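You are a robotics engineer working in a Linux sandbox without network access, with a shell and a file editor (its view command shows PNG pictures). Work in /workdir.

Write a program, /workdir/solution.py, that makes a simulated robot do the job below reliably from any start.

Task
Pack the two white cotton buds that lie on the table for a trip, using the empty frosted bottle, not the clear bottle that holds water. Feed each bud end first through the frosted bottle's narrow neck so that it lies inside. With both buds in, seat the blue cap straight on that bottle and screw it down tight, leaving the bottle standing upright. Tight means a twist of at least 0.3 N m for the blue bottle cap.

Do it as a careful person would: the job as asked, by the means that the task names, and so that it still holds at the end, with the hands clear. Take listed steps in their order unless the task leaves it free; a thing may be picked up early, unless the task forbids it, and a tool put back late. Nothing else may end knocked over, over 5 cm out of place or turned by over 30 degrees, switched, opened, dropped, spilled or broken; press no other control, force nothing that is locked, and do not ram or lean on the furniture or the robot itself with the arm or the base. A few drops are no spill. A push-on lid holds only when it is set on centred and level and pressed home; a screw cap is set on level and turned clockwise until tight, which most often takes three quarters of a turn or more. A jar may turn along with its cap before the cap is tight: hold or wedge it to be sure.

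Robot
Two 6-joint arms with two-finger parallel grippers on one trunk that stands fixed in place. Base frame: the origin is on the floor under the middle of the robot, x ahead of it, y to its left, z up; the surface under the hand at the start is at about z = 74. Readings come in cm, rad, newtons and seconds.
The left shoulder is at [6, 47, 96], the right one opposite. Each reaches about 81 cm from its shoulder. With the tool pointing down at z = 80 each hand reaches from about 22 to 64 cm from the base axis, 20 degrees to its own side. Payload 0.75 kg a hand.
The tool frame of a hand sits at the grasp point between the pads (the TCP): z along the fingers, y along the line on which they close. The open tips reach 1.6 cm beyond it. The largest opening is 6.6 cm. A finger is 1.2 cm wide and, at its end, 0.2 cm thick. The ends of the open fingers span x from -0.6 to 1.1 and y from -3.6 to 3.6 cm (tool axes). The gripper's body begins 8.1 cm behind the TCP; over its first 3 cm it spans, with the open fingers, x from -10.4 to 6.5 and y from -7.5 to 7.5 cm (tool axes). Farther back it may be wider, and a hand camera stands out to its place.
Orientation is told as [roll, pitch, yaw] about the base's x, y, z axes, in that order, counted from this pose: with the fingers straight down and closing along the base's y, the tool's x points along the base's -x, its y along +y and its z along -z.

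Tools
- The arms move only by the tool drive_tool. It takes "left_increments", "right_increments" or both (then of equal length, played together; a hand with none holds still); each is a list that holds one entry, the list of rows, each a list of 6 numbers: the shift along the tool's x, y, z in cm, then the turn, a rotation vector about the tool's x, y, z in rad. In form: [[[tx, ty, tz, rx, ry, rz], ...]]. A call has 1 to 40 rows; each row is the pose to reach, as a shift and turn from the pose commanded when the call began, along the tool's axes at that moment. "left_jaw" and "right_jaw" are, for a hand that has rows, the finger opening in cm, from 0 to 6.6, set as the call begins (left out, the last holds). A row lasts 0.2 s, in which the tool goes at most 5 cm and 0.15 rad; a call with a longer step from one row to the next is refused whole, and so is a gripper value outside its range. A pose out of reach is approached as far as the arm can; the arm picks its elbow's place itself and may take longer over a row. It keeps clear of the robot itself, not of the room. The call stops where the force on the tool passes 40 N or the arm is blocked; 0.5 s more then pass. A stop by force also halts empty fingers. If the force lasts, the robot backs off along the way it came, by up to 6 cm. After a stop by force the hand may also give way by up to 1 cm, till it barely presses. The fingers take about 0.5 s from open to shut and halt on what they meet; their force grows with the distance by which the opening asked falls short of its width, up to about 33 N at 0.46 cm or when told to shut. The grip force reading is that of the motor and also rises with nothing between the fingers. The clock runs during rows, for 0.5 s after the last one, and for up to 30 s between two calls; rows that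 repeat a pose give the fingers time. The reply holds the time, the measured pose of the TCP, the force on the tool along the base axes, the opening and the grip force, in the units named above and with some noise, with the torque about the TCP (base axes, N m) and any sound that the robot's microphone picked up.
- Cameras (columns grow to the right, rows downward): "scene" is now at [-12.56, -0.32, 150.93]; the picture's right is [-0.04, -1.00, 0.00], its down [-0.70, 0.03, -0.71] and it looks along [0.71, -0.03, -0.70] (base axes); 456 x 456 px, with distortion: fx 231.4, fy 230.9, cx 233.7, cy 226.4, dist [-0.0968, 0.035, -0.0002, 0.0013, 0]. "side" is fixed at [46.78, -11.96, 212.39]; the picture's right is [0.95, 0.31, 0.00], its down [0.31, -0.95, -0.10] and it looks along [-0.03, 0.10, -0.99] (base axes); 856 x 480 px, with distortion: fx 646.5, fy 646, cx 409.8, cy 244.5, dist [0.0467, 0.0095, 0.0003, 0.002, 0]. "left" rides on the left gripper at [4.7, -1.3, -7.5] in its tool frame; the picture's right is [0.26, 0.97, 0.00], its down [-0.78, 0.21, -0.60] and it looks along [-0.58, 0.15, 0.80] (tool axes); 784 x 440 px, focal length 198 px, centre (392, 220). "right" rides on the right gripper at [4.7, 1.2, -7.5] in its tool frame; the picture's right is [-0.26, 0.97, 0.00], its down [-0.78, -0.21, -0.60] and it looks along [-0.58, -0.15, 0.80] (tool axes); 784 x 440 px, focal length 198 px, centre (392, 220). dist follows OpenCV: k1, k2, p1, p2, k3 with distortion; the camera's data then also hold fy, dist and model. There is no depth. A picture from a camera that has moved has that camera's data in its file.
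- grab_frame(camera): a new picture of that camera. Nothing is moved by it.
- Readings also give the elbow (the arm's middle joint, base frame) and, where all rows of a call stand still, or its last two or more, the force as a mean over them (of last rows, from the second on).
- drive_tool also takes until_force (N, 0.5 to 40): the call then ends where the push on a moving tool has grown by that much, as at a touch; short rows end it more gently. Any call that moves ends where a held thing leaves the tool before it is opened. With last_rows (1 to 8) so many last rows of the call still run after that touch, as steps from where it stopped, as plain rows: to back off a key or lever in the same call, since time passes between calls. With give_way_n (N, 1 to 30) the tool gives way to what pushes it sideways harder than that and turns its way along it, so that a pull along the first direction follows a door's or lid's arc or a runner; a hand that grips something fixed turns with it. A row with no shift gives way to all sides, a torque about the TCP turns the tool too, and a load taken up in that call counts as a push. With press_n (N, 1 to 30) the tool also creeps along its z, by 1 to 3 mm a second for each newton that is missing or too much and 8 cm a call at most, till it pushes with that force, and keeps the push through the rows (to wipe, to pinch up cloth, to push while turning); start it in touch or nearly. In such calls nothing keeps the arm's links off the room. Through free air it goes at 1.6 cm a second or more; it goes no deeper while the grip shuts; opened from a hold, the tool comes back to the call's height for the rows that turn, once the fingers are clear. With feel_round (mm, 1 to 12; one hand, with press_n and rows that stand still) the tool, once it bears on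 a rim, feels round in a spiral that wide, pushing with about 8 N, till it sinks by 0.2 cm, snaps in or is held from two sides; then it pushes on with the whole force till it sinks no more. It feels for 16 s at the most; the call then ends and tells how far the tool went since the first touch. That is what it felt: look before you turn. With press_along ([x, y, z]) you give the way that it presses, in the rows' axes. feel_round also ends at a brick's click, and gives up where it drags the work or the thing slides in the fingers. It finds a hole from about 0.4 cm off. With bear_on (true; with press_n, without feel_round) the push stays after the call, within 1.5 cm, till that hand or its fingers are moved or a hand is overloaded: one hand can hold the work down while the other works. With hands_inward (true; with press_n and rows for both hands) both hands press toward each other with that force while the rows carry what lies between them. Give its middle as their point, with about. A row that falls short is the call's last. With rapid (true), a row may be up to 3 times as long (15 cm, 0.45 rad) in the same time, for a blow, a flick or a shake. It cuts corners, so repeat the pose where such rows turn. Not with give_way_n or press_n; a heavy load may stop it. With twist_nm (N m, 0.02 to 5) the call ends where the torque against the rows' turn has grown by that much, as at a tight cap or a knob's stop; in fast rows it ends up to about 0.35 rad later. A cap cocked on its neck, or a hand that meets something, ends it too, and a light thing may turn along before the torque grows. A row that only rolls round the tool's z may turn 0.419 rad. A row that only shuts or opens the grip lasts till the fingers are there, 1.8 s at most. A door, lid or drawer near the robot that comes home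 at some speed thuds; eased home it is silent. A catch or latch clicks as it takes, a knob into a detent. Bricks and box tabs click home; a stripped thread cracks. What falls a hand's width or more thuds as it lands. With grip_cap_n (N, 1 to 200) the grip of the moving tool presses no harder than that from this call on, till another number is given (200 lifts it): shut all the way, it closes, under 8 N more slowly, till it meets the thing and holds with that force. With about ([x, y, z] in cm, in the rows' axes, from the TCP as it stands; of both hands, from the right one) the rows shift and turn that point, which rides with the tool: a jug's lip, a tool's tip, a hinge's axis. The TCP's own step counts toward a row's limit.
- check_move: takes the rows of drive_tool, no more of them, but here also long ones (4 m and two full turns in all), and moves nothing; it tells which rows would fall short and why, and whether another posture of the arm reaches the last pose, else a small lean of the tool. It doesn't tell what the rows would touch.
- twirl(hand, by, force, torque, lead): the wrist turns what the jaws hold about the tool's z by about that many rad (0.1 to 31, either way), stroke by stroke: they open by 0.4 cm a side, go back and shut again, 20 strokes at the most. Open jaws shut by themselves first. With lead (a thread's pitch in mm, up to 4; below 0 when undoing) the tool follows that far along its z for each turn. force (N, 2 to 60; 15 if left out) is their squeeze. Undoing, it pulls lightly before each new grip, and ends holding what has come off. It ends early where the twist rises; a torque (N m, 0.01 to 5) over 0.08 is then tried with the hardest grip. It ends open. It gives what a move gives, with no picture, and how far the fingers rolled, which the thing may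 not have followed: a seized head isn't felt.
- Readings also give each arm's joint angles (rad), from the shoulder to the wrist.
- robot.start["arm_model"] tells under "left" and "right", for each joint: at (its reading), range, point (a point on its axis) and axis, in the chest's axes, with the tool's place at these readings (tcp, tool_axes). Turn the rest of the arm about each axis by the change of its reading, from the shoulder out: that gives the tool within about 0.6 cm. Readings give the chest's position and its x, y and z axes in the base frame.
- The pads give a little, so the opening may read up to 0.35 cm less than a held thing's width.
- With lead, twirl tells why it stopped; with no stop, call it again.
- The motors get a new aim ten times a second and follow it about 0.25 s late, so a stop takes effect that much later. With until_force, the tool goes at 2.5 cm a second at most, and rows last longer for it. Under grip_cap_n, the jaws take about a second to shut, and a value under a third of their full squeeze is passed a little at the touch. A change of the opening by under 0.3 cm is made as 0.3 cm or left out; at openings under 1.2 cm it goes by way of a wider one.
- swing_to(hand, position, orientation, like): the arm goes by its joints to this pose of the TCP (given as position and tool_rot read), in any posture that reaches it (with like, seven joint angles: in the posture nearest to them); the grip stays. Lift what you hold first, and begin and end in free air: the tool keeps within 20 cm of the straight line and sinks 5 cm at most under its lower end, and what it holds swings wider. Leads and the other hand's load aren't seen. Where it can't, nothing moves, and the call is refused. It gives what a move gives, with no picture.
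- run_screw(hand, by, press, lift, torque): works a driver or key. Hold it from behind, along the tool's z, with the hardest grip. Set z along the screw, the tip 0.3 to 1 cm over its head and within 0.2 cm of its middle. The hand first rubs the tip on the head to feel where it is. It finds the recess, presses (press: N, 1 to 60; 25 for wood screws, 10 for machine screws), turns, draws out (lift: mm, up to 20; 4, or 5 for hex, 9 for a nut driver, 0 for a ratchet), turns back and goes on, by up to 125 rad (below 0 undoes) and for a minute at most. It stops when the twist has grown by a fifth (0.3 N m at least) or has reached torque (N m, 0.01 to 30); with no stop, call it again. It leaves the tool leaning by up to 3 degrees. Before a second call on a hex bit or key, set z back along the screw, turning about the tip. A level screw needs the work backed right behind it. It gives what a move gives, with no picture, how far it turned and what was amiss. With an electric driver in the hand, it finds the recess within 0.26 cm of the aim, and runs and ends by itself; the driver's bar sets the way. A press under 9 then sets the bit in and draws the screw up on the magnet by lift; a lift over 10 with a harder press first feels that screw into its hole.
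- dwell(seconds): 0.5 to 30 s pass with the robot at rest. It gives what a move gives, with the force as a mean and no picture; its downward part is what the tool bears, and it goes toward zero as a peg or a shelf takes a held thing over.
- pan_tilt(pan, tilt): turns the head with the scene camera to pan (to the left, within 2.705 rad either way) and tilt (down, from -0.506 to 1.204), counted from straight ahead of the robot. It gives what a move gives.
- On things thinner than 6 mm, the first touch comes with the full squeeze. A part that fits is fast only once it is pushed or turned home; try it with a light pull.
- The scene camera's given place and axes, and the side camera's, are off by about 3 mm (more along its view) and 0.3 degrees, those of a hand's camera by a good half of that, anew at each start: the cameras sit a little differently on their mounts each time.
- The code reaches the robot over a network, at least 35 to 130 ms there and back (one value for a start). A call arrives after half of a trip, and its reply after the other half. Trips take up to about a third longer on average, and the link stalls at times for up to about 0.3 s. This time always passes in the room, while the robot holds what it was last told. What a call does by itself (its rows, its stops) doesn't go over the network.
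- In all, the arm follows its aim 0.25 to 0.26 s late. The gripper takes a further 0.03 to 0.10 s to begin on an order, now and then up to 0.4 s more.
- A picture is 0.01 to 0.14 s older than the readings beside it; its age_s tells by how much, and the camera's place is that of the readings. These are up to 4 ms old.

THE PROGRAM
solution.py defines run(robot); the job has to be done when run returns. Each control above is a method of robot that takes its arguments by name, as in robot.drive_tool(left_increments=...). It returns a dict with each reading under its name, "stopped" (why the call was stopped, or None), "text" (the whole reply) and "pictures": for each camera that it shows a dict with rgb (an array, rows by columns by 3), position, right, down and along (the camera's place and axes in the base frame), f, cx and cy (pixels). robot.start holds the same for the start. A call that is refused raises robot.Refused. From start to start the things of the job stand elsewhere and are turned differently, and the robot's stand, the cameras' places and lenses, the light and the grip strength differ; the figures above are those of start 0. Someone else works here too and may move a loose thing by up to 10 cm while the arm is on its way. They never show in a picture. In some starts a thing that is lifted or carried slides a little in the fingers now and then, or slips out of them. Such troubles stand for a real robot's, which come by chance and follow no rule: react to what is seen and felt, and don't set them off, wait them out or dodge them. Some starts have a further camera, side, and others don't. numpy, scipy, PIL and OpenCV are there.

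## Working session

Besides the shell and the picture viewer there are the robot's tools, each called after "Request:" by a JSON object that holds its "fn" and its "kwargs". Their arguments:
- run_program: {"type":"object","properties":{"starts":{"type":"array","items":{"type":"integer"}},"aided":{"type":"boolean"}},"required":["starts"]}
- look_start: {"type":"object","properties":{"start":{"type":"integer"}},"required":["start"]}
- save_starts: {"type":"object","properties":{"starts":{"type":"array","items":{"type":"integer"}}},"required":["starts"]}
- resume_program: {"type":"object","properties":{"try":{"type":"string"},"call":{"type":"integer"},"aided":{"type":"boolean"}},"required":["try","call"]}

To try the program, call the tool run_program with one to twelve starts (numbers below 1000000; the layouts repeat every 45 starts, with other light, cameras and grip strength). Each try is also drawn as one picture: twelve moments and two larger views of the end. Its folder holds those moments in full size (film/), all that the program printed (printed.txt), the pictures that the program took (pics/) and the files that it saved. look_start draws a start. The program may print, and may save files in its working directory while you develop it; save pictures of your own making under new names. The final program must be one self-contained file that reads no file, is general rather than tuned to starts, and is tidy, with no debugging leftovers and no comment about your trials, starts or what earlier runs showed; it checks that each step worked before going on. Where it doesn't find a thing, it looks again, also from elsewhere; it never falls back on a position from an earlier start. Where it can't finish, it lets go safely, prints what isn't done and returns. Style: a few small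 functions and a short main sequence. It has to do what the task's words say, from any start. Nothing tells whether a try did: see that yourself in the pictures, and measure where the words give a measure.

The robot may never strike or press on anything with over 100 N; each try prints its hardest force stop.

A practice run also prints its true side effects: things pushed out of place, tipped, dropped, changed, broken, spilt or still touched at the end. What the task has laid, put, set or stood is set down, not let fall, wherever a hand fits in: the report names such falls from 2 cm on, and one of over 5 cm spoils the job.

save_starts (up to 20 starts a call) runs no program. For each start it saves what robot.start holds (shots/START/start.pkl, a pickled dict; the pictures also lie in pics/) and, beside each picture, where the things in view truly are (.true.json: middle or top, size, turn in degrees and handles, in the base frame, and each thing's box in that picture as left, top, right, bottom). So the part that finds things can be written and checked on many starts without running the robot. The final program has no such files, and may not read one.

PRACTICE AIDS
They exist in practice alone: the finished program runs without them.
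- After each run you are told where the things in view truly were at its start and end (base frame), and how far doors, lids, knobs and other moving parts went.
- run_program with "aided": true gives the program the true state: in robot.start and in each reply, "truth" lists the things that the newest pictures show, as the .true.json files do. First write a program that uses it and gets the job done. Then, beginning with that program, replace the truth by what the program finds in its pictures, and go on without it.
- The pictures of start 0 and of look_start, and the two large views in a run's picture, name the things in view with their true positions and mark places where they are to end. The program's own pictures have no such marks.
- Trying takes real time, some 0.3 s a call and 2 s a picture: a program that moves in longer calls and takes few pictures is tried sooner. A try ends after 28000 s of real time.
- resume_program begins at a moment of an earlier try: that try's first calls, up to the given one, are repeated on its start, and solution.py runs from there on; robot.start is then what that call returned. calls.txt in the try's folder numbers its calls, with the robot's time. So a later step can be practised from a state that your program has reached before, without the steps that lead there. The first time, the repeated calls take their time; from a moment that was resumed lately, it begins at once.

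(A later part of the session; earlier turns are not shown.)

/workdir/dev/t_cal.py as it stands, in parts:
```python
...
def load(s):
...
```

```bash
cd /workdir/dev && cat parts/p3.py parts/p4.py parts/dbg.py; cat build.py lib.py; cat lg lc; cat ed.py
```

```text
# ---------------------------------------------------------------- calibration by the table's grain

def texture(view, grid, step, fine, wide):
    """The table's grain from above, band-passed and of even contrast, and where it is seen."""
    pixels, rays = view.project(grid), grid - view.eye
    seen = lookup(cv2.erode(view.wood * view.open, np.ones((5, 5), np.uint8), borderValue=0), pixels) > 0.99
    seen = (seen & (length(rays[..., :2]) < -1.5 * rays[..., 2])).astype(np.float32)

    def mean(image, size):
        return blur(image * seen, size / step) / (blur(seen, size / step) + 1e-4)

    grain = lookup(view.grain, pixels)
    band = mean(grain, fine) - mean(grain, wide)
    return band * seen / np.sqrt(mean(band * band, 2 * wide) + 1e-5), seen * (blur(seen, fine / step) > 0.9)


def rough_match(view, reference, step=0.4, margin=16):
    """The change of a camera's pose that roughly lays its picture on the reference."""
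    grid, height, trials = table_grid(step), view.eye[2] - TABLE, []
    known, known_seen = (np.pad(a, margin) for a in texture(reference, grid, step, 0.45, 2.0))
    for yaw, (x, y) in itertools.product(np.arange(-4, 5) * 0.04, [(0, 0), (.07, 0), (-.07, 0), (0, .07), (0, -.07)]):
        change = np.array([height * y, -height * x, 0, x, y, yaw])
        band, seen = texture(view.moved(change), grid, step, 0.45, 2.0)
        overlap = cv2.matchTemplate(known_seen, seen, cv2.TM_CCORR).clip(0)
        score = cv2.matchTemplate(known * known_seen, band * seen, cv2.TM_CCORR) / np.sqrt(overlap + 200)
        change[:2] += (np.array(np.unravel_index(score.argmax(), score.shape)) - margin) * step
        trials.append((score.max(), change))
    return max(trials, key=lambda trial: trial[0])[1]


def grain_equations(views, step, fine, wide):
    """Normal equations for the pose changes that make all pictures agree on the grain."""
    grid = table_grid(step)
    bands, weights = map(np.array, zip(*(texture(v, grid, step, fine, wide) for v in views)))
    misfit = (bands - (bands * weights).sum(0) / (weights.sum(0) + 1e-6)) ** 2 * weights
    weights = weights / (1 + np.array([blur(m, wide / step) for m in misfit]) / 0.2)
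    total = weights.sum(0) + 1e-6
    common = (bands * weights).sum(0) / total
    used = ndimage.binary_erosion((weights > 0).sum(0) >= 2)
    slope = np.stack(np.gradient(common, step), -1)[used]
    normal, right, weighted, agreement = np.zeros((6 * len(views),) * 2), [], [], []
    for i, (view, band, weight) in enumerate(zip(views, bands[:, used], weights[:, used])):
        rays = grid[used] - view.eye
        shift = np.c_[slope, -(slope * rays[:, :2]).sum(1) / rays[:, 2]]
        jacobian = np.c_[shift, np.cross(rays, shift)]
        weighted.append(jacobian * weight[:, None])
        normal[6 * i:6 * i + 6, 6 * i:6 * i + 6] = jacobian.T @ weighted[-1]
        right.append(weighted[-1].T @ (band - common[used]))
        others = (common[used] * total[used] - band * weight) / (total[used] - weight + 1e-6) * (weight > 0)
        agreement.append(band @ others / (length(band * (weight > 0)) * length(others) + 1e-6))
    weighted, scale = np.hstack(weighted), (step / fine) ** 2 / 3.6
    return scale * (normal - weighted.T @ (weighted / total[used, None])), scale * np.concatenate(right), agreement


def align(reference, views):
    """The views at their true poses, reference first, with each one's spread and agreement."""
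    changes = np.array([np.zeros(6)] + [rough_match(v, reference) for v in views])
    spread = np.array([[0.003, 0.003, 0.3, 0.005, 0.005, 1e-4]] + [[3, 3, 3, 0.2, 0.2, 0.2]] * len(views))
    prior, views = np.diag(spread.ravel() ** -2), [reference] + views
    for level in [(0.4, 0.6, 2.5)] * 7 + [(0.4, 0.4, 1.6)] * 7 + [(0.25, 0.25, 1.0)] * 8:
        normal, right, agreement = grain_equations([v.moved(c) for v, c in zip(views, changes)], *level)
        changes += np.linalg.solve(normal + prior, right - prior @ changes.ravel()).reshape(-1, 6)
    spread = np.sqrt(np.diag(np.linalg.inv(normal + prior))).reshape(-1, 6)
    return [v.moved(c) for v, c in zip(views, changes)], spread, np.array(agreement)


def fit_errors(arm, views, spread):
    """Set the arm's errors so that they explain the cameras' true poses; gives the misfit in cm."""
    usual = np.r_[np.radians([1, 0.5, 0.4, 3, 3, 3.5]), 1, 1, 0.6, [0.18] * 3, [0.004] * 3]
    spread = np.hypot(spread, [0.03] * 3 + [0.001] * 3)

    def misfit(error):
        poses = [arm.camera_pose(v.read, v.joints, error) for v in views]
        return np.array([[*(p[:3, 3] - v.eye), *turn_of(p @ np.linalg.inv(v.pose))] for p, v in zip(poses, views)])

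    for loss in ("linear", "soft_l1"):
        arm.error = least_squares(lambda e: np.r_[(misfit(e) / spread).ravel(), e / usual], arm.error,
                                  x_scale=usual, loss=loss, f_scale=2.5).x
    return np.median(length(misfit(arm.error)[:, :3]))


# ---------------------------------------------------------------- finding things

def outline(shape, eye):
    """The points of an upright round thing that lie on its outline from eye, and their normals."""
    knots, radii = np.array(shape, float).T
    heights = np.union1d(knots, np.arange(knots[0], knots[-1], 0.4))
    radii = np.interp(heights, knots, radii)
    normals = np.tile(heading(np.linspace(0, 2 * np.pi, 90, endpoint=False)), (len(heights), 1, 1))
    points = normals * radii[:, None, None] + heights[:, None, None] * UP
    rays = points - eye
    passing = eye[:2] + rays[..., None, :2] * ((heights - eye[2]) / (rays[..., 2:] - 1e-9))[..., None]
    depth = (radii - length(passing)).max(-1)
    on_it = (depth < 0.004) | ((depth < 0.05) & (depth <= np.roll(depth, 1, 1)) & (depth <= np.roll(depth, -1, 1)))
    return points[on_it], normals[on_it]


def outline_scores(view, image, shape, places, full):
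    """How well the image shows the shape's outline, for each place where it may stand."""
    rays = view.eye - places
    rings, scores = np.round(np.log(length(rays[:, :2]) + 8) / 0.05), np.zeros(len(places))
    for ring in np.unique(rings):
        chosen = rings == ring
        eye = np.array([length(rays[chosen, :2]).mean(), 0, rays[chosen, 2].mean()])
        points, normals = outline(shape, eye)
        few = np.linspace(0, len(points) - 1, 70).astype(int)
        turns = turn(bearing(rays[chosen])[:, None] * UP)
        width = max(0.55, 1.6 * length(eye) / view.focal[0])
        inner, outer = (view.project(places[chosen, None] + (points + w * normals)[few] @ turns.transpose(0, 2, 1))
                        for w in (-width, width))
        seen = lookup(view.open, inner) * lookup(view.open, outer)
        contrast = np.clip((lookup(image, inner) - lookup(image, outer)) / full, -1, 1)
        scores[chosen] = (contrast * seen).sum(1) / np.maximum(seen.sum(1), 0.6 * len(few))
    return scores


def edges(view, image, shape, frame, reach, least):
    """Where the image falls off along the normals of the shape's outline, within reach cm."""
    points, normals = outline(shape, carry(np.linalg.inv(frame), view.eye))
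    middle = view.project(carry(frame, points))
    along = view.project(carry(frame, points + 0.02 * np.cross(UP, normals))) - middle
    across = along[:, ::-1] * [1, -1] / length(along)[:, None]
    across *= np.sign(((view.project(carry(frame, points + 0.02 * normals)) - middle) * across).sum(1))[:, None]
    span = max(3.0, reach / view.pixel_size(frame[:3, 3] + points.mean(0)))
    offsets = np.arange(-span - 2, span + 2, 0.25)
    pixels = middle[:, None] + offsets[:, None] * across[:, None]
    profile = ndimage.gaussian_filter1d(lookup(image, pixels), 3, axis=1)
    fall = (profile[:, :-12] - profile[:, 12:]) * (ndimage.minimum_filter1d(lookup(view.open, pixels), 13)[:, 6:-6] > 0.99)
    best, strength = fall.argmax(1), fall.max(1)
    peak = np.clip(fall - 0.7 * strength[:, None], 0, None) * (abs(np.arange(fall.shape[1]) - best[:, None]) < 10)
    offset = peak @ offsets[6:-6] / (peak.sum(1) + 1e-9)
    good = (strength > least) & (best > 1) & (best < fall.shape[1] - 2)
    return points[good], (middle + offset[:, None] * across)[good], across[good], len(points)


def fit_outline(view, image, shape, frame, free, least, reaches=(0.9, 0.4, 0.2)):
    """Fit a round thing's pose to its edges; free lists which of its shifts and turns may change.

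    Gives the pose and the share of the outline that was found where it should be."""
    def changed(values):
        change = np.zeros(6)
        change[free] = values[:-1]
        return frame @ pose(change[:3], turn(change[3:] / 10))

    def misfit(values):
        return ((view.project(carry(changed(values), points)) - pixels) * across).sum(1) + values[-1]

    for reach in reaches:
        points, pixels, across, sought = edges(view, image, shape, frame, reach, least)
        if len(points) < 8:
            return frame, 0.0
        values = np.zeros(len(free) + 1)
        for scale in (2.0, 0.6):
            values = least_squares(lambda v: np.r_[misfit(v), 0.3 * v[:-1], 2 * v[-1]], values,
                                   loss="cauchy", f_scale=scale).x
        share = (abs(misfit(values)) < 1.0).sum() / sought
        frame = changed(values)
    return frame, share


def peaks(scores, size, least, most):
    """The indices of the highest local maxima of an array, best first."""
    tops = np.argwhere((scores == ndimage.maximum_filter(scores, size)) & (scores > least))
    return sorted(map(tuple, tops), key=lambda index: -scores[index])[:most]


def around(point, radius):
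    return AREA if point is None else (point[0] - radius, point[0] + radius, point[1] - radius, point[1] + radius)


def find_round(view, image, shape, area, full, least):
    """Places on the table where the shape's outline shows, with their scores, best first."""
    grid = table_grid(0.6, area)
    scores = outline_scores(view, image, shape, grid.reshape(-1, 3), full).reshape(grid.shape[:2])
    return [(grid[index], scores[index]) for index in peaks(scores, 7, least, 3)]


def find_bottle(view, near=None, radius=13):
    """Where the frosted bottle stands, or None. Its size and its milky wall tell it from the others."""
    for place, _ in find_round(view, view.pale, BOTTLE, around(near, radius), 0.25, 0.5):
        frame, share = fit_outline(view, view.pale, BOTTLE, pose(place), [0, 1], 0.1)
        wall = carry(frame, [[x, y, z] for x in (-1, 1) for y in (-1, 1) for z in range(1, 12)])
        seen = view.sample(view.open, wall) > 0.99
        note("bottle?", place, _, frame[:3, 3], share, seen.any() and np.percentile(view.sample(view.pale, wall)[seen], 20))  # DBG
        mark(view, "bottle", carry(frame, outline(BOTTLE, view.eye - frame[:3, 3])[0]))  # DBG
        if share > 0.4 and seen.any() and np.percentile(view.sample(view.pale, wall)[seen], 20) > 0.5:
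            return frame[:3, 3]
    return None


def find_cap(view, near=None, radius=13):
    """Where the blue cap lies, or None."""
    for place, _ in find_round(view, view.blue, CAP, around(near, radius), 0.7, 0.4):
        frame, share = fit_outline(view, view.blue, CAP, pose(place), [0, 1], 0.2)
        top = carry(frame, [[x, y, CAP_HEIGHT] for x in (-0.7, 0, 0.7) for y in (-0.7, 0, 0.7)])
        note("cap?", place, _, frame[:3, 3], share, np.median(view.sample(view.blue, top)))  # DBG
        mark(view, "cap", carry(frame, outline(CAP, view.eye - frame[:3, 3])[0]))  # DBG
        if share > 0.4 and np.median(view.sample(view.blue, top)) > 0.04:
            return frame[:3, 3]
    return None


def ridge_scores(image, valid, step, width, angle):
    """How much each place looks like the middle of a bright rod of a bud's length at this angle."""
    margin, (rows, columns) = int(7 / step), image.shape
    image, valid = np.pad(image, margin), np.pad(valid, margin)

    def box(source, along, across, size):
        offsets = (np.linspace(-size / 2, size / 2, 9) + along)[:, None] * heading(angle)[:2]
        offsets = np.round((offsets + across * heading(angle + np.pi / 2)[:2]) / step).astype(int) + margin
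        return sum(source[i:i + rows, j:j + columns] for i, j in offsets) / 9

    def ridge(along, size):
        return box(image, along, 0, size) - np.maximum(*(box(image, along, w, size) for w in (-width, width)))

    body = np.min([ridge(along, 1.7) for along in (-2.55, -0.85, 0.85, 2.55)], 0)
    beyond = np.maximum(ridge(-5.4, 1.5), ridge(5.4, 1.5)).clip(0)
    beside = np.minimum(*(box(valid, 0, w, 7) for w in (-width - 0.5, width + 0.5)))
    return (body - 0.7 * beyond) * (beside > 0.55)


def trace_rod(view, image, middle, along, across, size):
    """The middle, direction and length of a bright rod that lies near the given one, in the same plane."""
    s = np.arange(-size / 2 - 1.8, size / 2 + 1.8, 0.05)
    t = np.arange(-1, 1.001, 0.05) * max(0.6, 3 * view.pixel_size(middle))
    for _ in range(3):
        strip = view.sample(image, middle + s[:, None, None] * along + t[:, None] * across)
        strip = ndimage.gaussian_filter1d(strip, 2, axis=0)
        ridge = (strip - np.maximum(strip[:, :4].mean(1), strip[:, -4:].mean(1))[:, None]).clip(0)
        strength = ridge.max(1)
        inside = np.flatnonzero(strength > 0.45 * np.median(strength[abs(s) < size / 2]))
        runs = np.split(inside, np.flatnonzero(np.diff(inside) > 8) + 1)
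        run = max(runs, key=len)
        if len(run) < 20:
            break
        weight = (ridge - 0.4 * strength[:, None]).clip(0)[run]
        slope, offset = np.polyfit(s[run], weight @ t / (weight.sum(1) + 1e-9), 1, w=np.sqrt(strength[run]))
        centre = s[run[[0, -1]]].mean()
        middle = middle + centre * along + (offset + slope * centre) * across
        along, across = (along + slope * across) / np.hypot(1, slope), (across - slope * along) / np.hypot(1, slope)
    return middle, along, 0.05 * len(run)


def find_buds(view, near=None, radius=13):
    """The cotton buds on the table, clearest first, as (middle, direction)."""
    step = 0.15
    grid, angles = table_grid(step, around(near, radius + 4), BUD_AXIS), np.arange(48) * np.pi / 48
    seen, width = view.sample(view.open, grid), max(0.7, 2.2 * view.pixel_size(grid.mean((0, 1))))
    image, wood = blur(view.sample(view.white, grid) * seen, 0.8), view.sample(view.wood, grid)
    scores = np.array([ridge_scores(image, np.maximum(wood, 0.7 - seen), step, width, a) for a in angles])
    best, buds = scores.max(0), []
    for index in peaks(best, 15, 0.15, 6):
        angle = angles[scores[:, index[0], index[1]].argmax()]
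        middle, along, size = trace_rod(view, view.white, grid[index], heading(angle), heading(angle + np.pi / 2), BUD_LENGTH)
        note("bud?", middle, along, best[index], size)  # DBG
        fits = abs(size - BUD_LENGTH) < 1.0
        if not fits and view.pixel_size(middle) > 0.25 and best[index] > 0.18:
            middle, fits = grid[index], True
        if fits and all(length(middle - b[0]) > 2.5 for b in buds):
            buds.append((middle, along))
    return buds


def thin_changes(view, before):
    """How strongly each pixel shows something thin that was not in the picture before."""
    change = (128 + (view.rgb.astype(int) - before.rgb) // 2).astype(np.uint8)
    return blur(length(change.astype(np.float32) - cv2.medianBlur(change, 15)), 0.7) / 30


def find_held_bud(view, image, tool, along, axis, play):
    """The free end and the direction, in the tool's frame, of the bud in the fingers.

    The bud is sought up to play rad from along, turned about the given axis of the tool."""
    across = np.cross(np.eye(3)[axis], along)
    across /= length(across)
    angle, offset = (a.reshape(-1, 1) for a in np.meshgrid(np.arange(-play, play, 0.015), np.arange(-2, 2, 0.03) * play))
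    ways, sides = np.cos(angle) * along + np.sin(angle) * across, np.cos(angle) * across - np.sin(angle) * along
    lines = (PINCH + offset * across)[:, None] + np.linspace(1.4, 4.0, 20)[:, None] * ways[:, None]
    on, left, right = (view.sample(image, carry(tool, lines + w * sides[:, None])) for w in (0, -0.45, 0.45))
    scores = np.percentile(on - np.maximum(left, right), 25, axis=1)
    best = scores.argmax()
    middle, way, size = trace_rod(view, image, carry(tool, lines[best, 13]),
                                  tool[:3, :3] @ ways[best], tool[:3, :3] @ sides[best], 4.6)
    note("held?", scores[best], angle[best], offset[best], size, carry(np.linalg.inv(tool), middle + way * size / 2), way @ tool[:3, :3])  # DBG
    mark(view, "held", [middle + way * size / 2, middle - way * size / 2, carry(tool, PINCH)])  # DBG
    if scores[best] < 0.12 or size < 2.5:
        raise Trouble("the bud is not seen in the fingers")
    return carry(np.linalg.inv(tool), middle + way * size / 2), way @ tool[:3, :3]


def find_held_cap(view):
    """The pose of the cap in the fingers, its origin in the middle of its lower edge."""
    image, usual = np.maximum(view.blue, -0.4), view.tool @ pose([0, 0, CAP_GRIP], DOWN)
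    fits = [fit_outline(view, image, CAP, usual @ pose([x, 0, 0]), [0, 1, 2], 0.1, (0.5, 0.25)) for x in (-0.4, 0, 0.4)]
    frame, share = fit_outline(view, view.blue, CAP, max(fits, key=lambda fit: fit[1])[0], [0, 1, 2], 0.15, (0.1, 0.1))
    note("held cap", (np.linalg.inv(usual) @ frame)[:3, 3], share)  # DBG
    mark(view, "cap", carry(frame, outline(CAP, carry(np.linalg.inv(frame), view.eye))[0]))  # DBG
    if share < 0.35:
        raise Trouble("the cap is not seen in the fingers")
    return frame


def find_ring(view, bottle):
    """The place on the table under the blue ring of the bottle's neck, seen from above."""
    blue = blur(np.clip(view.blue, -0.4, 0.6), 0.8)
    image = blue - cv2.morphologyEx(blue, cv2.MORPH_OPEN, np.ones((9, 9), np.uint8))
    grid = table_grid(0.08, around(bottle, 2.0))
    circle = 1.66 * heading(np.linspace(0, 2 * np.pi, 40)) + RING[1][0] * UP
    scores = np.minimum(view.sample(image, grid[..., None, :] + circle), 0.1).mean(-1)
    start = pose(grid[np.unravel_index(scores.argmax(), scores.shape)])
    frame, share = fit_outline(view, image, RING, start, [0, 1], 0.03, (0.2, 0.15))
    note("ring", start[:3, 3], scores.max(), frame[:3, 3], share)  # DBG
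    mark(view, "ring", carry(frame, outline(RING, view.eye - frame[:3, 3])[0]))  # DBG
    if share < 0.45:
        raise Trouble("the bottle's neck is not seen")
    return frame[:3, 3]




# ---- development wrapper
import pickle, traceback, os, time
np.set_printoptions(suppress=True, linewidth=250, precision=2)
_S = {"clock": 0, "n": 0, "calls": 0, "log": []}
def note(*a):
    with open("log.txt", "a") as f:
        print("%6.1f #%d" % (_S["clock"], _S["calls"]), *[round(float(x), 3) if isinstance(x, (float, np.floating)) else x for x in a], file=f)
def keep(view, name):
    _S["n"] += 1; view.tag = "%03d_%s" % (_S["n"], name); os.makedirs("v", exist_ok=True)
    cv2.imwrite("v/%s.png" % view.tag, view.rgb[..., ::-1])
    pickle.dump({k: (v > 0.5 if k == "open" else v) for k, v in view.__dict__.items() if k not in ("rgb", "wood", "grain", "white", "pale", "blue")} | {"truth": _S.get("truth"), "open": np.packbits(view.open > 0.5)}, open("v/%s.pkl" % view.tag, "wb"))
    note("view", view.tag, *["%s %s" % (t["name"].split()[-1], t["centre"]) + (" t%s" % t["tilt"] if t.get("tilt") else "") + (" y%s" % t["yaw"] if "cap" in t["name"] or "bottle" in t["name"] else "") for t in sorted(_S.get("truth") or [], key=lambda t: t["name"]) if t["name"] in ("cotton bud", "frosted bottle", "blue bottle cap")])
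def mark(view, name, points):
    with open("marks.txt", "a") as f:
        print(getattr(view, "tag", "x"), name, *np.round(view.project(np.array(points)).ravel(), 2), file=f)
def picture(name, image):
    cv2.imwrite("%s_%d.png" % (name, _S["n"]), np.asarray(image, np.uint8))
class _Spy:
    def __init__(s, r): s.r, s.start, s.Refused = r, r.start, r.Refused
    def __getattr__(s, n):
        def f(**k):
            _S["calls"] += 1
            r = getattr(s.r, n)(**k)
            _S["clock"] = r.get("clock", _S["clock"])
            t = r.get("truth")
            if n == "grab_frame": _S["truth"] = t.get("things") if isinstance(t, dict) else t
            _S["log"].append((n, k, {a: b for a, b in r.items() if a != "pictures"}))
            extra = [l for l in r["text"].split("\n") if l and not l.startswith(("left_", "right_", "chest", "head", "clock", "taken")) and "allow" not in l]
            if r.get("stopped") or extra: note("  >>", n, r.get("stopped"), extra)
            return r
        return f
_run = run
def run(robot):
    t = time.time()
    try:
        _run(_Spy(robot))
    except Exception:
        note(traceback.format_exc()); print(traceback.format_exc()[-500:])
    note("END", time.time() - t)
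    pickle.dump(_S["log"], open("log.pkl", "wb"))
import sys
s=''.join(open(f'/workdir/dev/parts/p{i}.py').read() for i in (1,2,3,4,5,6))
if 'final' in sys.argv: s=''.join(l for l in s.splitlines(True) if '# DBG' not in l)
else: s+=open('/workdir/dev/parts/dbg.py').read()
compile(s,'solution.py','exec'); open('/workdir/solution.py','w').write(s); print(len(s.splitlines()),'lines')
import pickle,sys,time,types,glob,json
exec(''.join(open(f'/workdir/dev/parts/p{i}.py').read() for i in (1,2,3,4,5,6)))
np.set_printoptions(suppress=True,linewidth=220,precision=2)
VERBOSE=[False]
def note(*a):
    if VERBOSE[0]: print(*[round(float(x),3) if isinstance(x,(float,np.floating)) else x for x in a])
def mark(*a): pass
def keep(*a): pass
def picture(*a): pass
def loadview(path):
    path=path.rsplit('.',1)[0]; d=pickle.load(open(path+'.pkl','rb')); rgb=cv2.imread(path+'.png')[...,::-1]
    v=View(dict(rgb=rgb,right=[1,0,0],down=[0,1,0],along=[0,0,1],position=[0,0,0],f=1,cx=0,cy=0)); v.__dict__.update(d)
    v.open=np.unpackbits(d['open'])[:rgb.shape[0]*rgb.shape[1]].reshape(rgb.shape[:2]).astype(np.float32); return v
def fakecell(s=0):
    return Cell(types.SimpleNamespace(start=pickle.load(open(f'/workdir/shots/{s%45}/start.pkl','rb'))))
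#!/bin/bash
# lg RUN [grep-pattern]
sed -n '/STEP packing the first/,$p' /workdir/runs/$1/log.txt | sed -e 's/  */ /g' -e 's/, 74.2\]/]/g' -e 's/; the commanded pose.*//' | grep -E "${2:-.}" | cut -c1-${3:-170}
#!/bin/bash
# lc RUN [pattern] [width]: the cap step's log
sed -n '/STEP screwing/,$p' /workdir/runs/$1/log.txt | sed -e 's/  */ /g' -e 's/bud \[[^]]*\]\( t[0-9]*\)\?//g' -e 's/; the commanded pose[^]]*//' -e 's/  */ /g' | grep -E "${2:-.}" | cut -c1-${3:-200}
def ed(n,*pairs):
    f=f'/workdir/dev/parts/{n}.py'; s=open(f).read()
    for a,b in zip(pairs[::2],pairs[1::2]):
        assert s.count(a)==1,(n,s.count(a),a); s=s.replace(a,b)
    open(f,'w').write(s)
```

```bash
cd /workdir/dev && cat t_lay.py t_plan.py t_near.py sheet.py; ls; ls ../runs
```

```text
import json,glob,numpy as np
def layout(s):
    T=[x for f in glob.glob(f'/workdir/shots/{s}/pics/*.true.json') for x in json.load(open(f))['things']]
    o={}
    for x in T: o.setdefault(x['name'],set()).add((*x['centre'][:2],)+((x['yaw'],) if 'bud' in x['name'] else ()))
    return [sorted(o.get(n,[])) for n in ('frosted bottle','blue bottle cap','cotton bud')]
if __name__=='__main__':
  for s in range(45): print(s,*layout(s))
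from lib import *
from t_lay import layout
cell=fakecell()
for s in range(45):
    B,C,U=layout(s); cell.bottle=np.array([*B[0],74.]); t=time.time(); out=[]
    for u in U:
        bud=(np.array([*u[:2],74.23]),heading(np.radians(u[2])))
        b=cell.bottle; cell.bottle=np.array([0,0,74.]); g=bud_grasp(cell,bud); cell.bottle=b
        out.append(None if g is None else (g[0].name[0],round(float(np.degrees(np.arccos(-g[1][2,2].clip(-1,1))))),round(float(np.degrees(np.arcsin(abs(g[1][:3,1]@bud[1]))))),round(float(g[0].solve(g[1])[2]),2),bud_grasp(cell,bud) is not None))
    print(s,in_reach(cell,cell.bottle),out,[cap_grasp(cell,np.array([*c,74.])) is not None for c in C],round(time.time()-t,1))
from lib import *
from t_lay import layout
for s in range(45):
    L=layout(s); b=np.array([*L[0][0],74.])
    c=fakecell(s); arm=c.right if 38<c.right.distance(b)<76 else c.left
    ps=[side_grip(arm,b,k) for k in (6.5,0)]; ok=[arm.reaches(p) for p in ps+[arm.above(ps[0])]]
    if b[0]<35 or not all(ok): print(s,b[:2],arm.name,ok,arm.solve(ps[0]),arm.solve(ps[1]))
import sys,cv2,numpy as np,glob,os
# sheet.py run tag[:x0,y0,x1,y1[,zoom]] ...   (tag prefix; '+' before a tag draws marks)
run=glob.glob('/workdir/runs/'+sys.argv[1])[0]; ims=[]
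M=[l.split() for l in open(run+'/marks.txt')] if os.path.exists(run+'/marks.txt') else []
for a in sys.argv[2:]:
    r=run
    if '/' in a: r,a=a.split('/'); r=glob.glob('/workdir/runs/'+r)[0]
    if os.path.exists(r+'/marks.txt'): M=[l.split() for l in open(r+'/marks.txt')]
    tag,*box=a.split(':'); m=tag.startswith('+'); tag=tag.lstrip('+')
    f=sorted(glob.glob(f'{r}/v/{int(tag):03d}_*.png'))[0]; im=cv2.imread(f); name=os.path.basename(f)[:-4]
    b=[float(v) for v in box[0].split(',')] if box else [0,0,im.shape[1],im.shape[0]]
    z=b[4] if len(b)>4 else 1; x0,y0,x1,y1=map(int,b[:4])
    im=cv2.resize(im[y0:y1,x0:x1],None,fx=z,fy=z,interpolation=cv2.INTER_CUBIC)
    if m:
        for l in M:
            if l[0]==name:
                for p in np.array(l[2:],float).reshape(-1,2): cv2.circle(im,tuple(int(v) for v in (p-[x0,y0]+.5)*z),3 if l[1]=='held' else 0,(0,255,0),1)
    cv2.putText(im,name,(3,14),0,.5,(0,255,255),1); ims.append(im)
W=1570; rows=[[]]
for im in ims:
    if sum(i.shape[1] for i in rows[-1])+im.shape[1]>W: rows.append([])
    rows[-1].append(im)
W=max(sum(i.shape[1] for i in r) for r in rows); out=[]
for r in rows:
    h=max(i.shape[0] for i in r); x=np.hstack([np.pad(i,((0,h-i.shape[0]),(0,0),(0,0))) for i in r]); out.append(np.pad(x,((0,0),(0,W-x.shape[1]),(0,0))))
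cv2.imwrite('/tmp/a.png',np.vstack(out))
align.py
an1.py
an10.py
an11.py
an2.py
an3.py
an4.py
an5.py
an6.py
an7.py
an8.py
an9.py
base0.py
build.py
bundle.py
ed.py
exp1.py
exp2.py
geo.py
kin.py
lc
lg
lib.py
moves.py
parts
parts_008
sheet.py
t_cal.py
t_capshape.py
t_fin.py
t_fk.py
t_force.py
t_lay.py
t_near.py
t_plan.py
t_ring.py
t_ring2.py
t_scene.py
004_start19
005_start6
006_start0
006_start100
006_start19
006_start33
006_start6
006_start61
007_start0
007_start19
007_start33
008_start0
008_start12
008_start19
008_start27
008_start33
008_start7
009_start0
009_start12
009_start27
009_start33
010_start0
010_start12
010_start27
010_start33
011_start1
011_start16
011_start2
011_start20
011_start21
011_start24
011_start25
011_start36
011_start4
011_start40
011_start42
011_start8
```

```bash
cd /workdir/dev && python t_lay.py | tr -d ' ' ; cat moves.py | head -40; cat t_force.py | head -40
```

```text
0[(62.5,-16.5)][(50.8,-18.0)][(48.7,-3.8,92.0),(53.5,16.1,40.0)]
1[(49.0,-9.7)][(53.4,-18.0)][(54.5,-0.5,122.0),(58.2,8.7,-145.0)]
2[(54.3,4.9)][(49.7,-8.0)][(42.1,10.6,109.0),(63.4,27.8,-83.0)]
3[(55.9,-2.8)][(40.0,-14.3)][(31.8,18.3,93.0),(45.0,-4.3,40.0)]
4[(40.0,-15.4)][(31.2,-13.0)][(30.8,20.7,158.0),(46.2,15.2,118.0)]
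5[(52.8,1.4)][(35.0,-3.4)][(48.8,28.3,142.0),(49.2,19.2,78.0)]
6[(51.4,7.5)][(36.9,-13.0)][(29.2,18.2,129.0),(39.9,10.3,-44.0)]
7[(48.8,-16.6)][(35.0,-26.0)][(35.9,11.9,-59.0),(48.2,-2.4,-111.0)]
8[(30.9,-9.2)][(27.6,-23.0)][(25.9,6.7,94.0),(31.8,16.2,89.0)]
9[(52.2,0.8)][(35.0,-0.6)][(47.4,25.3,83.0),(51.0,36.4,76.0)]
10[(44.3,-0.5)][(25.4,-8.0)][(34.0,21.2,70.0),(34.9,12.4,161.0)]
11[(48.6,2.0)][(35.0,-5.7)][(44.3,19.3,-165.0),(48.8,34.1,-100.0)]
12[(39.8,-9.4)][(31.0,-13.0)][(31.1,19.2,-28.0),(33.4,11.9,-96.0)]
13[(50.5,-4.8)][(40.0,-9.0)][(31.8,29.5,-37.0),(39.4,7.9,148.0)]
14[(33.2,1.0)][(24.3,-13.0)][(33.1,13.0,-23.0),(33.3,19.4,-147.0)]
15[(40.7,8.5)][(35.0,-3.4)][(44.8,19.0,-148.0),(48.3,24.9,-18.0)]
16[(68.6,-17.0)][][(54.4,-2.8,-171.0),(59.1,4.9,-5.0)]
17[(44.6,-16.7)][(35.0,-25.1)][(28.1,-13.1,-142.0),(30.7,5.1,99.0)]
18[(63.3,-6.6)][][(40.0,10.5,124.0),(49.3,-5.1,120.0)]
19[(37.3,4.7)][][(31.0,24.7,-10.0),(37.1,33.9,-151.0)]
20[(38.7,5.5)][(40.8,-13.0)][(35.3,22.0,-18.0),(47.3,7.5,172.0)]
21[(46.5,2.4)][(40.0,1.0)][(47.2,28.6,-152.0),(53.7,15.6,-88.0)]
22[(56.2,-6.3)][(46.8,-13.0)][(44.4,20.3,130.0),(48.1,13.2,-156.0)]
23[(50.8,-10.2)][(35.0,-20.3)][(33.0,-0.7,170.0),(34.6,22.2,-114.0)]
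24[(43.8,-21.7)][(35.0,-27.1)][(29.2,-15.0,-148.0),(44.8,8.1,-71.0)]
25[(61.0,-10.7)][][(51.6,21.8,-72.0),(61.1,10.1,114.0)]
26[(35.0,10.2)][][(31.4,24.1,-159.0),(41.6,28.4,144.0)]
27[(26.0,-3.5)][(29.9,-13.0)][(30.7,20.6,51.0),(42.9,7.9,117.0)]
28[(37.2,-10.9)][(35.0,-30.4)][(27.0,1.2,-170.0),(44.3,-6.0,89.0)]
29[(44.7,1.6)][(40.0,-7.8)][(29.7,6.1,-33.0),(44.7,20.2,150.0)]
30[(50.9,2.4)][(35.0,-3.3)][(32.5,18.4,127.0),(45.0,35.7,-14.0)]
31[(48.1,8.2)][(31.1,-13.0)][(35.0,-0.1,124.0),(42.9,28.5,28.0)]
32[(43.7,2.5)][(35.0,-2.6)][(30.8,22.3,77.0),(40.9,33.0,-93.0)]
33[(40.8,7.2)][(31.5,-8.0)][(35.8,17.0,91.0),(39.3,26.9,150.0)]
34[(51.8,8.0)][][(32.8,35.4,24.0),(50.4,24.0,-47.0)]
35[(48.1,-13.3)][(36.4,-13.0)][(36.6,14.3,82.0),(44.2,9.3,97.0)]
36[(51.4,10.3)][(40.0,-1.4)][(33.5,35.3,24.0),(34.9,12.2,84.0)]
37[(47.7,-3.8)][(44.1,-16.7)][(29.7,16.7,43.0),(42.9,5.4,-32.0)]
38[(41.2,10.6)][][(31.3,19.7,42.0),(34.6,40.6,-121.0)]
39[(30.7,-4.0)][(32.6,-18.0)][(42.7,23.6,99.0),(44.9,8.3,-68.0)]
40[(30.0,13.1)][(35.0,-2.0)][(45.0,35.7,-39.0),(47.9,13.4,85.0)]
41[(49.2,-3.0)][(31.5,-18.0)][(26.3,16.5,-151.0),(29.4,6.3,40.0)]
42[(31.5,-13.9)][(35.0,-31.2)][(25.3,1.0,158.0),(40.0,-7.3,-125.0)]
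43[(38.0,-14.6)][(26.5,-13.0)][(26.3,17.1,0.0),(27.4,7.1,72.0)]
44[(41.8,-3.6)][(35.0,-12.5)][(32.4,11.3,-124.0),(40.4,27.7,-146.0)]
import sys,glob,pickle,re,numpy as np
for r in sorted(sum((glob.glob('/workdir/runs/'+a) for a in sys.argv[1:]),[])):
    try: L=pickle.load(open(r+'/log.pkl','rb'))
    except Exception: continue
    last={}; out=[]
    for i,(n,k,rep) in enumerate(L):
        t=rep.get('truth'); t=t.get('things') if isinstance(t,dict) else t
        if n!='grab_frame' or not t: continue
        cur={}
        for x in t:
            if x['name'] in("cotton bud","frosted bottle","blue bottle cap"): cur.setdefault(x['name'],[]).append(np.array(x['centre']))
        for nm,cs in cur.items():
            for c in cs:
                known=last.setdefault(nm,[])
                if c[2]>(83 if 'fro' in nm else 75.2): continue
                if all(np.linalg.norm(c-k_)>1.0 for k_ in known):
                    if i>5:
                        d=[np.linalg.norm(np.array(rep[h+'_position'])-c) for h in('left','right')] if 'left_position' in rep else None
                        out.append(f"{nm[:6]}->{c[:2]} t{rep.get('clock')} #{i+1}")
                    known.append(c)
    print(r.split('/')[-1],out)
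import glob,pickle,numpy as np
np.set_printoptions(suppress=True,precision=2,linewidth=200)
R=[];Z={}
for r in sorted(glob.glob('/workdir/runs/01[01]*')+glob.glob('/workdir/runs/009*')):
    for n,k,p in pickle.load(open(r+'/log.pkl','rb')):
        if n not in('drive_tool','swing_to'): continue
        for h in('left','right'):
            if k.get('hand')==h or h+'_increments' in k:
                q=p[h+'_joint angles']; R.append((q[3],np.linalg.norm(p[h+'_wrist_force']),p[h+'_position'][2]))
                if h=='right' and p['right_position'][2]>97 and abs(p['right_tool_rot'][0])+abs(p['right_tool_rot'][1])<.2: Z.setdefault(r.split('_')[-1],[]).append(abs(p['right_wrist_torque'][2]))
R=np.array(R)
for a,b in zip([.3,.55,.65,.75,.85,.95,1.1,1.4,1.8],[.55,.65,.75,.85,.95,1.1,1.4,1.8,3]):
    f=R[(R[:,0]>a)&(R[:,0]<=b),1]; print(a,b,len(f),np.percentile(f,[50,90,100]) if len(f) else '')
print({k[5:]:round(float(np.percentile(v,90)),2) for k,v in Z.items()})
```

View /workdir/start0/pics/000_side.png

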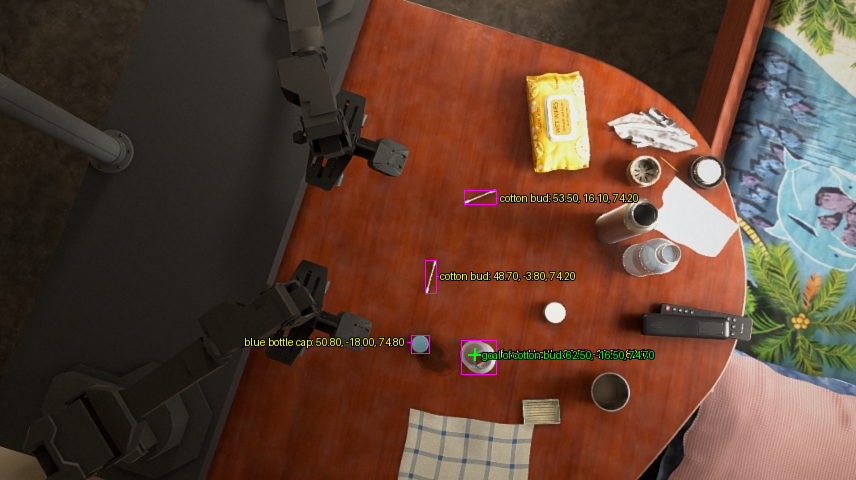

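```bash
cd /workdir/dev && grep -h ">>" ../runs/011_start25/log.txt | sed -e 's/  */ /g' | cut -c1-420 | sort -u -k4 | head -8; for r in 011_start25 011_start4 011_start20 011_start8 011_start21 011_start36; do echo $r $(./lc $r 'twist [-0-9]|stroke' | awk '{ if ($3=="twist") printf "%.2f:%.2f ", $4,$5; else printf "| %s d%s | ", $4,$5 }' | cut -c1-520); done; python moves.py '01*' '009*' | cut -c1-260
```

```text
 211.1 #128 >> drive_tool None ['heard: thud']
 407.5 #235 >> drive_tool stopped in row 36 (right hand): the torque grew by the amount asked; the commanded pose is now the measured one ['stopped in row 36 (right hand): the torque grew by the amount asked; the commanded pose is now the measured one']
 142.9 #88 >> drive_tool stopped in row 8 (left hand): the held thing left the tool; the commanded pose is now the measured one ['heard: thud, thud', 'stopped in row 8 (left hand): the held thing left the tool; the commanded pose is now the measured one']
011_start25 1.93:-0.39 1.93:-0.03 1.94:0.27 1.96:0.48 1.98:0.50 2.01:0.54 2.04:0.62 | True d1.017 |
011_start4 1.73:-0.27 1.73:0.08 1.74:0.41 1.77:0.43 1.79:0.49 1.84:0.20 1.87:0.32 1.89:0.47 1.92:0.47 1.94:0.54 1.97:0.54 2.00:0.49 2.03:0.53 2.06:0.54 2.09:0.62 | True d2.028 |
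011_start20 -2.02:-0.01 -2.00:0.03 -1.97:0.05 -1.94:0.02 -1.91:0.06 -1.88:0.09 -1.85:0.04 -1.81:-0.02 -1.79:0.08 -1.75:-0.01 -1.73:0.04 -1.70:-0.01 -1.67:-0.01 -1.64:0.09 -1.61:0.04 -1.59:0.18 -1.55:0.19 -1.52:0.20 -1.48:0.00 -1.46:0.11 -1.43:0.10 -1.40:-0.03 -1.37:0.02 -1.33:0.05 -1.30:0.02 -1.28:0.09 -1.25:0.05 -1.22:-0.03 -1.19:0.06 -1.16:-0.06 -1.13:-0.01 -1.10:0.11 -1.06:-0.04 -1.04:0.02 -1.01:0.05 -0.98:-0.02 -0.95:0.00 -0.92:0.03 -0.89:-0.01 -0.85:-0.07 -0.83:0.05 -0.79:-0.02 -0.77:0.09 -0.74:0.07 -0.70:-0.01 -0.68:0.06
011_start8 1.90:-0.46 1.90:-0.16 1.90:0.26 1.92:0.49 1.95:0.45 1.98:0.53 2.01:0.55 2.04:0.56 2.06:0.60 2.09:0.61 | True d1.024 |
011_start21 1.89:-0.49 1.90:-0.08 1.90:0.27 1.93:0.46 1.95:0.49 2.00:0.27 2.01:0.37 2.05:0.43 2.08:0.30 2.12:0.26 2.13:0.47 2.16:0.52 2.19:0.51 2.22:0.59 2.24:0.62 | True d1.187 |
011_start36 1.93:-0.49 1.93:-0.26 1.93:0.16 1.95:0.51 1.97:0.65 | True d1.165 |
009_start0 ['blue b->[ 50.8 -18. ] tNone #10', 'froste->[40.2 -6. ] tNone #71', 'cotton->[52.9 17. ] tNone #144', 'cotton->[50.7 19.4] tNone #161', 'cotton->[44.9 -4.3] tNone #264', 'froste->[34.7 -0.5] tNone #315']
009_start12 ['blue b->[ 31. -13.] tNone #10', 'cotton->[31.8 20.3] tNone #119', 'froste->[ 45.2 -17.5] tNone #184']
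009_start27 ['blue b->[ 29.9 -13. ] tNone #10', 'froste->[ 45.9 -17. ] tNone #77']
009_start33 ['blue b->[31.5 -8. ] tNone #7', 'froste->[ 47.2 -12.1] tNone #80', 'cotton->[47.5 21.8] tNone #88']
010_start0 ['blue b->[ 50.8 -18. ] tNone #10', 'froste->[33.9 -5.2] tNone #72', 'cotton->[46.7 21.8] tNone #137']
010_start12 ['blue b->[ 31. -13.] tNone #10', 'froste->[34.2 -1.2] tNone #152']
010_start27 ['blue b->[ 29.9 -13. ] tNone #10', 'froste->[ 46.3 -14.1] tNone #71']
010_start33 ['blue b->[31.5 -8. ] tNone #7', 'froste->[ 46.9 -12.6] tNone #71', 'cotton->[45.5 27.8] tNone #78']
011_start1 ['blue b->[ 53.4 -18. ] tNone #10', 'froste->[ 45.5 -13.7] tNone #72', 'cotton->[63.1 -0.8] tNone #86']
011_start16 ['blue b->[ 54.6 -18. ] tNone #10', 'froste->[38.  -4.6] tNone #73']
011_start2 ['blue b->[49.7 -8. ] tNone #7', 'froste->[34.4 -3.3] tNone #72']
011_start20 ['blue b->[ 40.8 -13. ] tNone #10', 'froste->[34.4 -1.7] tNone #72', 'froste->[34.7 -0.5] tNone #580', 'froste->[34.2  0.5] tNone #593']
011_start21 ['blue b->[40.  1.] tNone #7', 'froste->[ 46.8 -13.7] tNone #71', 'cotton->[30.8 -8.7] tNone #97', 'froste->[ 45.8 -14.2] tNone #280', 'froste->[ 44.  -13.7] tNone #349', 'froste->[ 42.4 -13.6] tNone #383']
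011_start24 ['froste->[44.6 -9.8] tNone #71', 'cotton->[39.4 -4.2] tNone #89']
011_start25 ['blue b->[ 53.5 -13. ] tNone #10', 'froste->[37.9 -3.9] tNone #72', 'cotton->[45.8 13.2] tNone #92']
011_start36 ['blue b->[40.  -1.4] tNone #7', 'froste->[ 42.3 -17.2] tNone #71', 'cotton->[ 50. -13.] tNone #90']
011_start4 ['blue b->[ 31.2 -13. ] tNone #10', 'froste->[34.4 -1.4] tNone #144', 'froste->[34.   0.4] tNone #225']
011_start40 ['blue b->[35. -2.] tNone #7']
011_start42 []
011_start8 ['froste->[ 42.3 -16.8] tNone #68']
```

```bash
cd /workdir/dev && for r in ../runs/009* ../runs/01*; do grep -B2 "left the tool" $r/log.txt | grep -E "line|pinched|grip|>>" | sed -e 's/  */ /g' -e 's/ err .*//' -e 's/;.*//' | cut -c1-90 | tr '\n' ' ' | sed "s|^|$(basename $r) |"; [ -n "$(grep 'left the tool' $r/log.txt)" ] && echo; done; python - <<'E'
import glob,pickle
for r in sorted(glob.glob('/workdir/runs/009*')+glob.glob('/workdir/runs/01*')):
    for n,k,p in pickle.load(open(r+'/log.pkl','rb')):
        if p.get('stopped') and 'left the tool' in p['stopped']:
            h='left' if 'left_increments' in k else 'right'; print(r[14:],p['clock'],h,p[h+'_position'],p[h+'_tool_rot'],p[h+'_gripper_width'])
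E
```

```text
010_start0  208.1 #131 line right [ 44.65 -10.21 103. ]  214.7 #132 >> drive_tool stopped in row 29 (right hand): the held thing left the tool 
011_start21  147.0 #90 >> drive_tool stopped in row 6 (left hand): the held thing left the tool 
011_start24  136.2 #84 line right [ 27.11 -16.33 103. ]  139.7 #85 >> drive_tool stopped in row 12 (right hand): the held thing left the tool 
011_start25  140.2 #87 line left [ 51.54 20.53 103. ]  142.9 #88 >> drive_tool stopped in row 8 (left hand): the held thing left the tool 
011_start36  130.8 #84 line left [ 35.45 36.07 103. ]  136.5 #85 >> drive_tool stopped in row 24 (left hand): the held thing left the tool 
010_start0 214.7 right [30.91, -12.74, 103.1] [2.236, -1.562, -1.321] 0.0
011_start21 147.0 left [44.03, -11.66, 97.6] [-0.229, -1.538, -0.783] 0.0
011_start24 139.7 right [31.57, -15.76, 103.12] [-0.478, 0.147, 2.702] 0.0
011_start25 142.9 left [45.33, 14.38, 102.74] [0.302, -0.427, -1.286] 0.0
011_start36 136.5 left [39.04, -6.18, 102.94] [-0.531, -1.408, -0.466] 0.0
```

```bash
cd /workdir/runs/011_start25 && ls; cat printed.txt | head; for f in *.txt; do echo $f $(wc -l < $f); done; tail -5 calls.txt | cut -c1-200; cd /workdir/dev; ./lc 011_start20 'stroke|pressed|felt|down|ring|held cap' | cut -c1-150
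```

```text
calls.txt
film
film.png
free_18.png
log.pkl
log.txt
marks.txt
pics
printed.txt
solution.py
v
the left arm fell short: stopped in row 8 (left hand): the held thing left the tool
Both buds are in the bottle and the cap is tight.
calls.txt 257
log.txt 257
marks.txt 29
printed.txt 2
253 436.8 s swing_to
254 440.4 s drive_tool
255 441.5 s dwell
256 441.6 s grab_frame
257 443.8 s swing_to
 318.2 #187 ring [34.18 -2.09 74. ] 0.084 [34.17 -2.04 74. ] 0.747
 318.2 #187 held cap [ 0.23 -0.06 0.28] 0.364
 334.6 #198 down [ 0.06 0.01 -0.02] [1.1, 0.6, 8.4]
 338.2 #199 pressed [ 0.01 0.12 -0.06] [-2.5, -3.7, 6.1]
 347.1 #202 felt [ 0.2 0.15 -0.93] [4.0, 6.7, 4.0]
 512.1 #369 stroke False 0.737 2.862 [-0.25, 0.03, 0.04]
 618.8 #473 stroke False 0.903 2.869 [-0.19, 0.33, 0.04]
 698.9 #550 stroke False 1.094 2.857 [0.18, -0.21, 0.12]
 736.1 #578 stroke True 1.629 2.815 [0.3, 0.04, 0.64]
```

```bash
cd /workdir/dev; ./lc 011_start20 'stroke|view.*right|>>' | sed -e 's/>> drive_tool//' -e 's/(right hand).*//' | cut -c1-150 | tail -22;  ./lc 011_start25 'stroke|view.*right|>>' | sed -e 's/>> drive_tool//' -e 's/(right hand).*//' | cut -c1-150 | tail -9
```

```text
 256.2 #154 view 044_right cap [40.8, -13.0, 74.8] y-180.0 bottle [34.4, -1.7, 82.1] y9.0
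 263.6 #160 view 045_right cap [40.8, -13.0, 74.8] y-180.0 bottle [34.4, -1.7, 82.1] y9.0
 318.2 #187 view 049_right cap [29.3, -0.1, 95.5] y23.0 bottle [34.4, -1.8, 82.2] t1 y7.0
 332.2 #197 view 050_right cap [34.2, -2.1, 91.6] y23.0 bottle [34.5, -1.9, 82.2] t1 y7.0
 339.3 #201 view 051_right cap [34.2, -2.0, 91.1] t2 y58.0 bottle [34.6, -1.8, 82.1] y7.0
 347.1 #202  stopped in row 5 
 348.1 #204 view 052_right cap [34.2, -2.0, 90.5] t28 y56.0 bottle [34.6, -1.8, 82.1] y7.0
 352.2 #206  stopped in row 6 
 512.1 #369 stroke False 0.737 2.862 [-0.25, 0.03, 0.04]
 513.2 #371 view 053_right cap [34.7, -2.0, 90.6] t26 y104.0 bottle [34.8, -1.7, 82.2] t1 y7.0
 522.3 #376  stopped in row 3 
 618.8 #473 stroke False 0.903 2.869 [-0.19, 0.33, 0.04]
 619.8 #475 view 054_right cap [34.7, -1.4, 90.5] t21 y-77.0 bottle [34.5, -1.6, 82.2] t1 y3.0
 630.3 #480  stopped in row 8 
 698.9 #550 stroke False 1.094 2.857 [0.18, -0.21, 0.12]
 700.0 #552 view 055_right cap [34.8, -1.7, 90.2] t2 y107.0 bottle [34.7, -1.4, 82.3] t2 y3.0
 713.9 #557  stopped in row 19 
 736.1 #578 stroke True 1.629 2.815 [0.3, 0.04, 0.64]
 737.2 #580 view 056_right cap [34.8, -1.1, 90.0] t4 y-50.0 bottle [34.7, -0.5, 82.3] t4 y-11.0
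 764.1 #593 view 057_right cap [34.2, 0.5, 89.9] y-65.0 bottle [34.2, 0.5, 82.1] y-26.0
 318.2 #189 view 051_right cap [53.5, -13.0, 74.8] y-180.0 bottle [37.9, -3.9, 82.1] y159.0
 330.1 #198 view 052_right cap [53.5, -13.0, 74.8] y-180.0 bottle [37.9, -3.9, 82.1] y159.0
 383.6 #225 view 056_right cap [33.2, -2.0, 95.3] y-35.0 bottle [37.7, -4.1, 82.2] y158.0
 389.6 #229 view 057_right cap [37.6, -4.2, 91.2] y-35.0 bottle [37.7, -4.2, 82.2] y158.0
 397.1 #233 view 058_right cap [37.3, -4.4, 90.2] t2 y-30.0 bottle [37.5, -4.3, 82.2] t2 y159.0
 407.5 #235  stopped in row 36 
 413.4 #241 stroke True 1.017 2.039 [-0.04, -0.23, 0.62]
 414.5 #243 view 059_right cap [37.6, -4.3, 89.9] t2 y62.0 bottle [37.6, -4.0, 82.2] t2 y157.0
 441.5 #256 view 060_right cap [37.6, -3.7, 89.9] y63.0 bottle [37.6, -3.7, 82.1] y158.0
```

```bash
cd /workdir/dev; python sheet.py 011_start20 +49:250,90,560,400,1.25 51:250,90,560,400,1.25 52:250,90,560,400,1.25 54:250,90,560,400,1.25 +011_start25/56:250,90,560,400,1.25 2>/dev/null || python sheet.py 011_start20 +49:250,90,560,400,1.25 51:250,90,560,400,1.25 52:250,90,560,400,1.25 54:250,90,560,400,1.25 011_start25/+56:250,90,560,400,1.25 011_start25/57:250,90,560,400,1.25 011_start25/58:250,90,560,400,1.25 011_start25/59:250,90,560,400,1.25
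```

```text
(no output)
```

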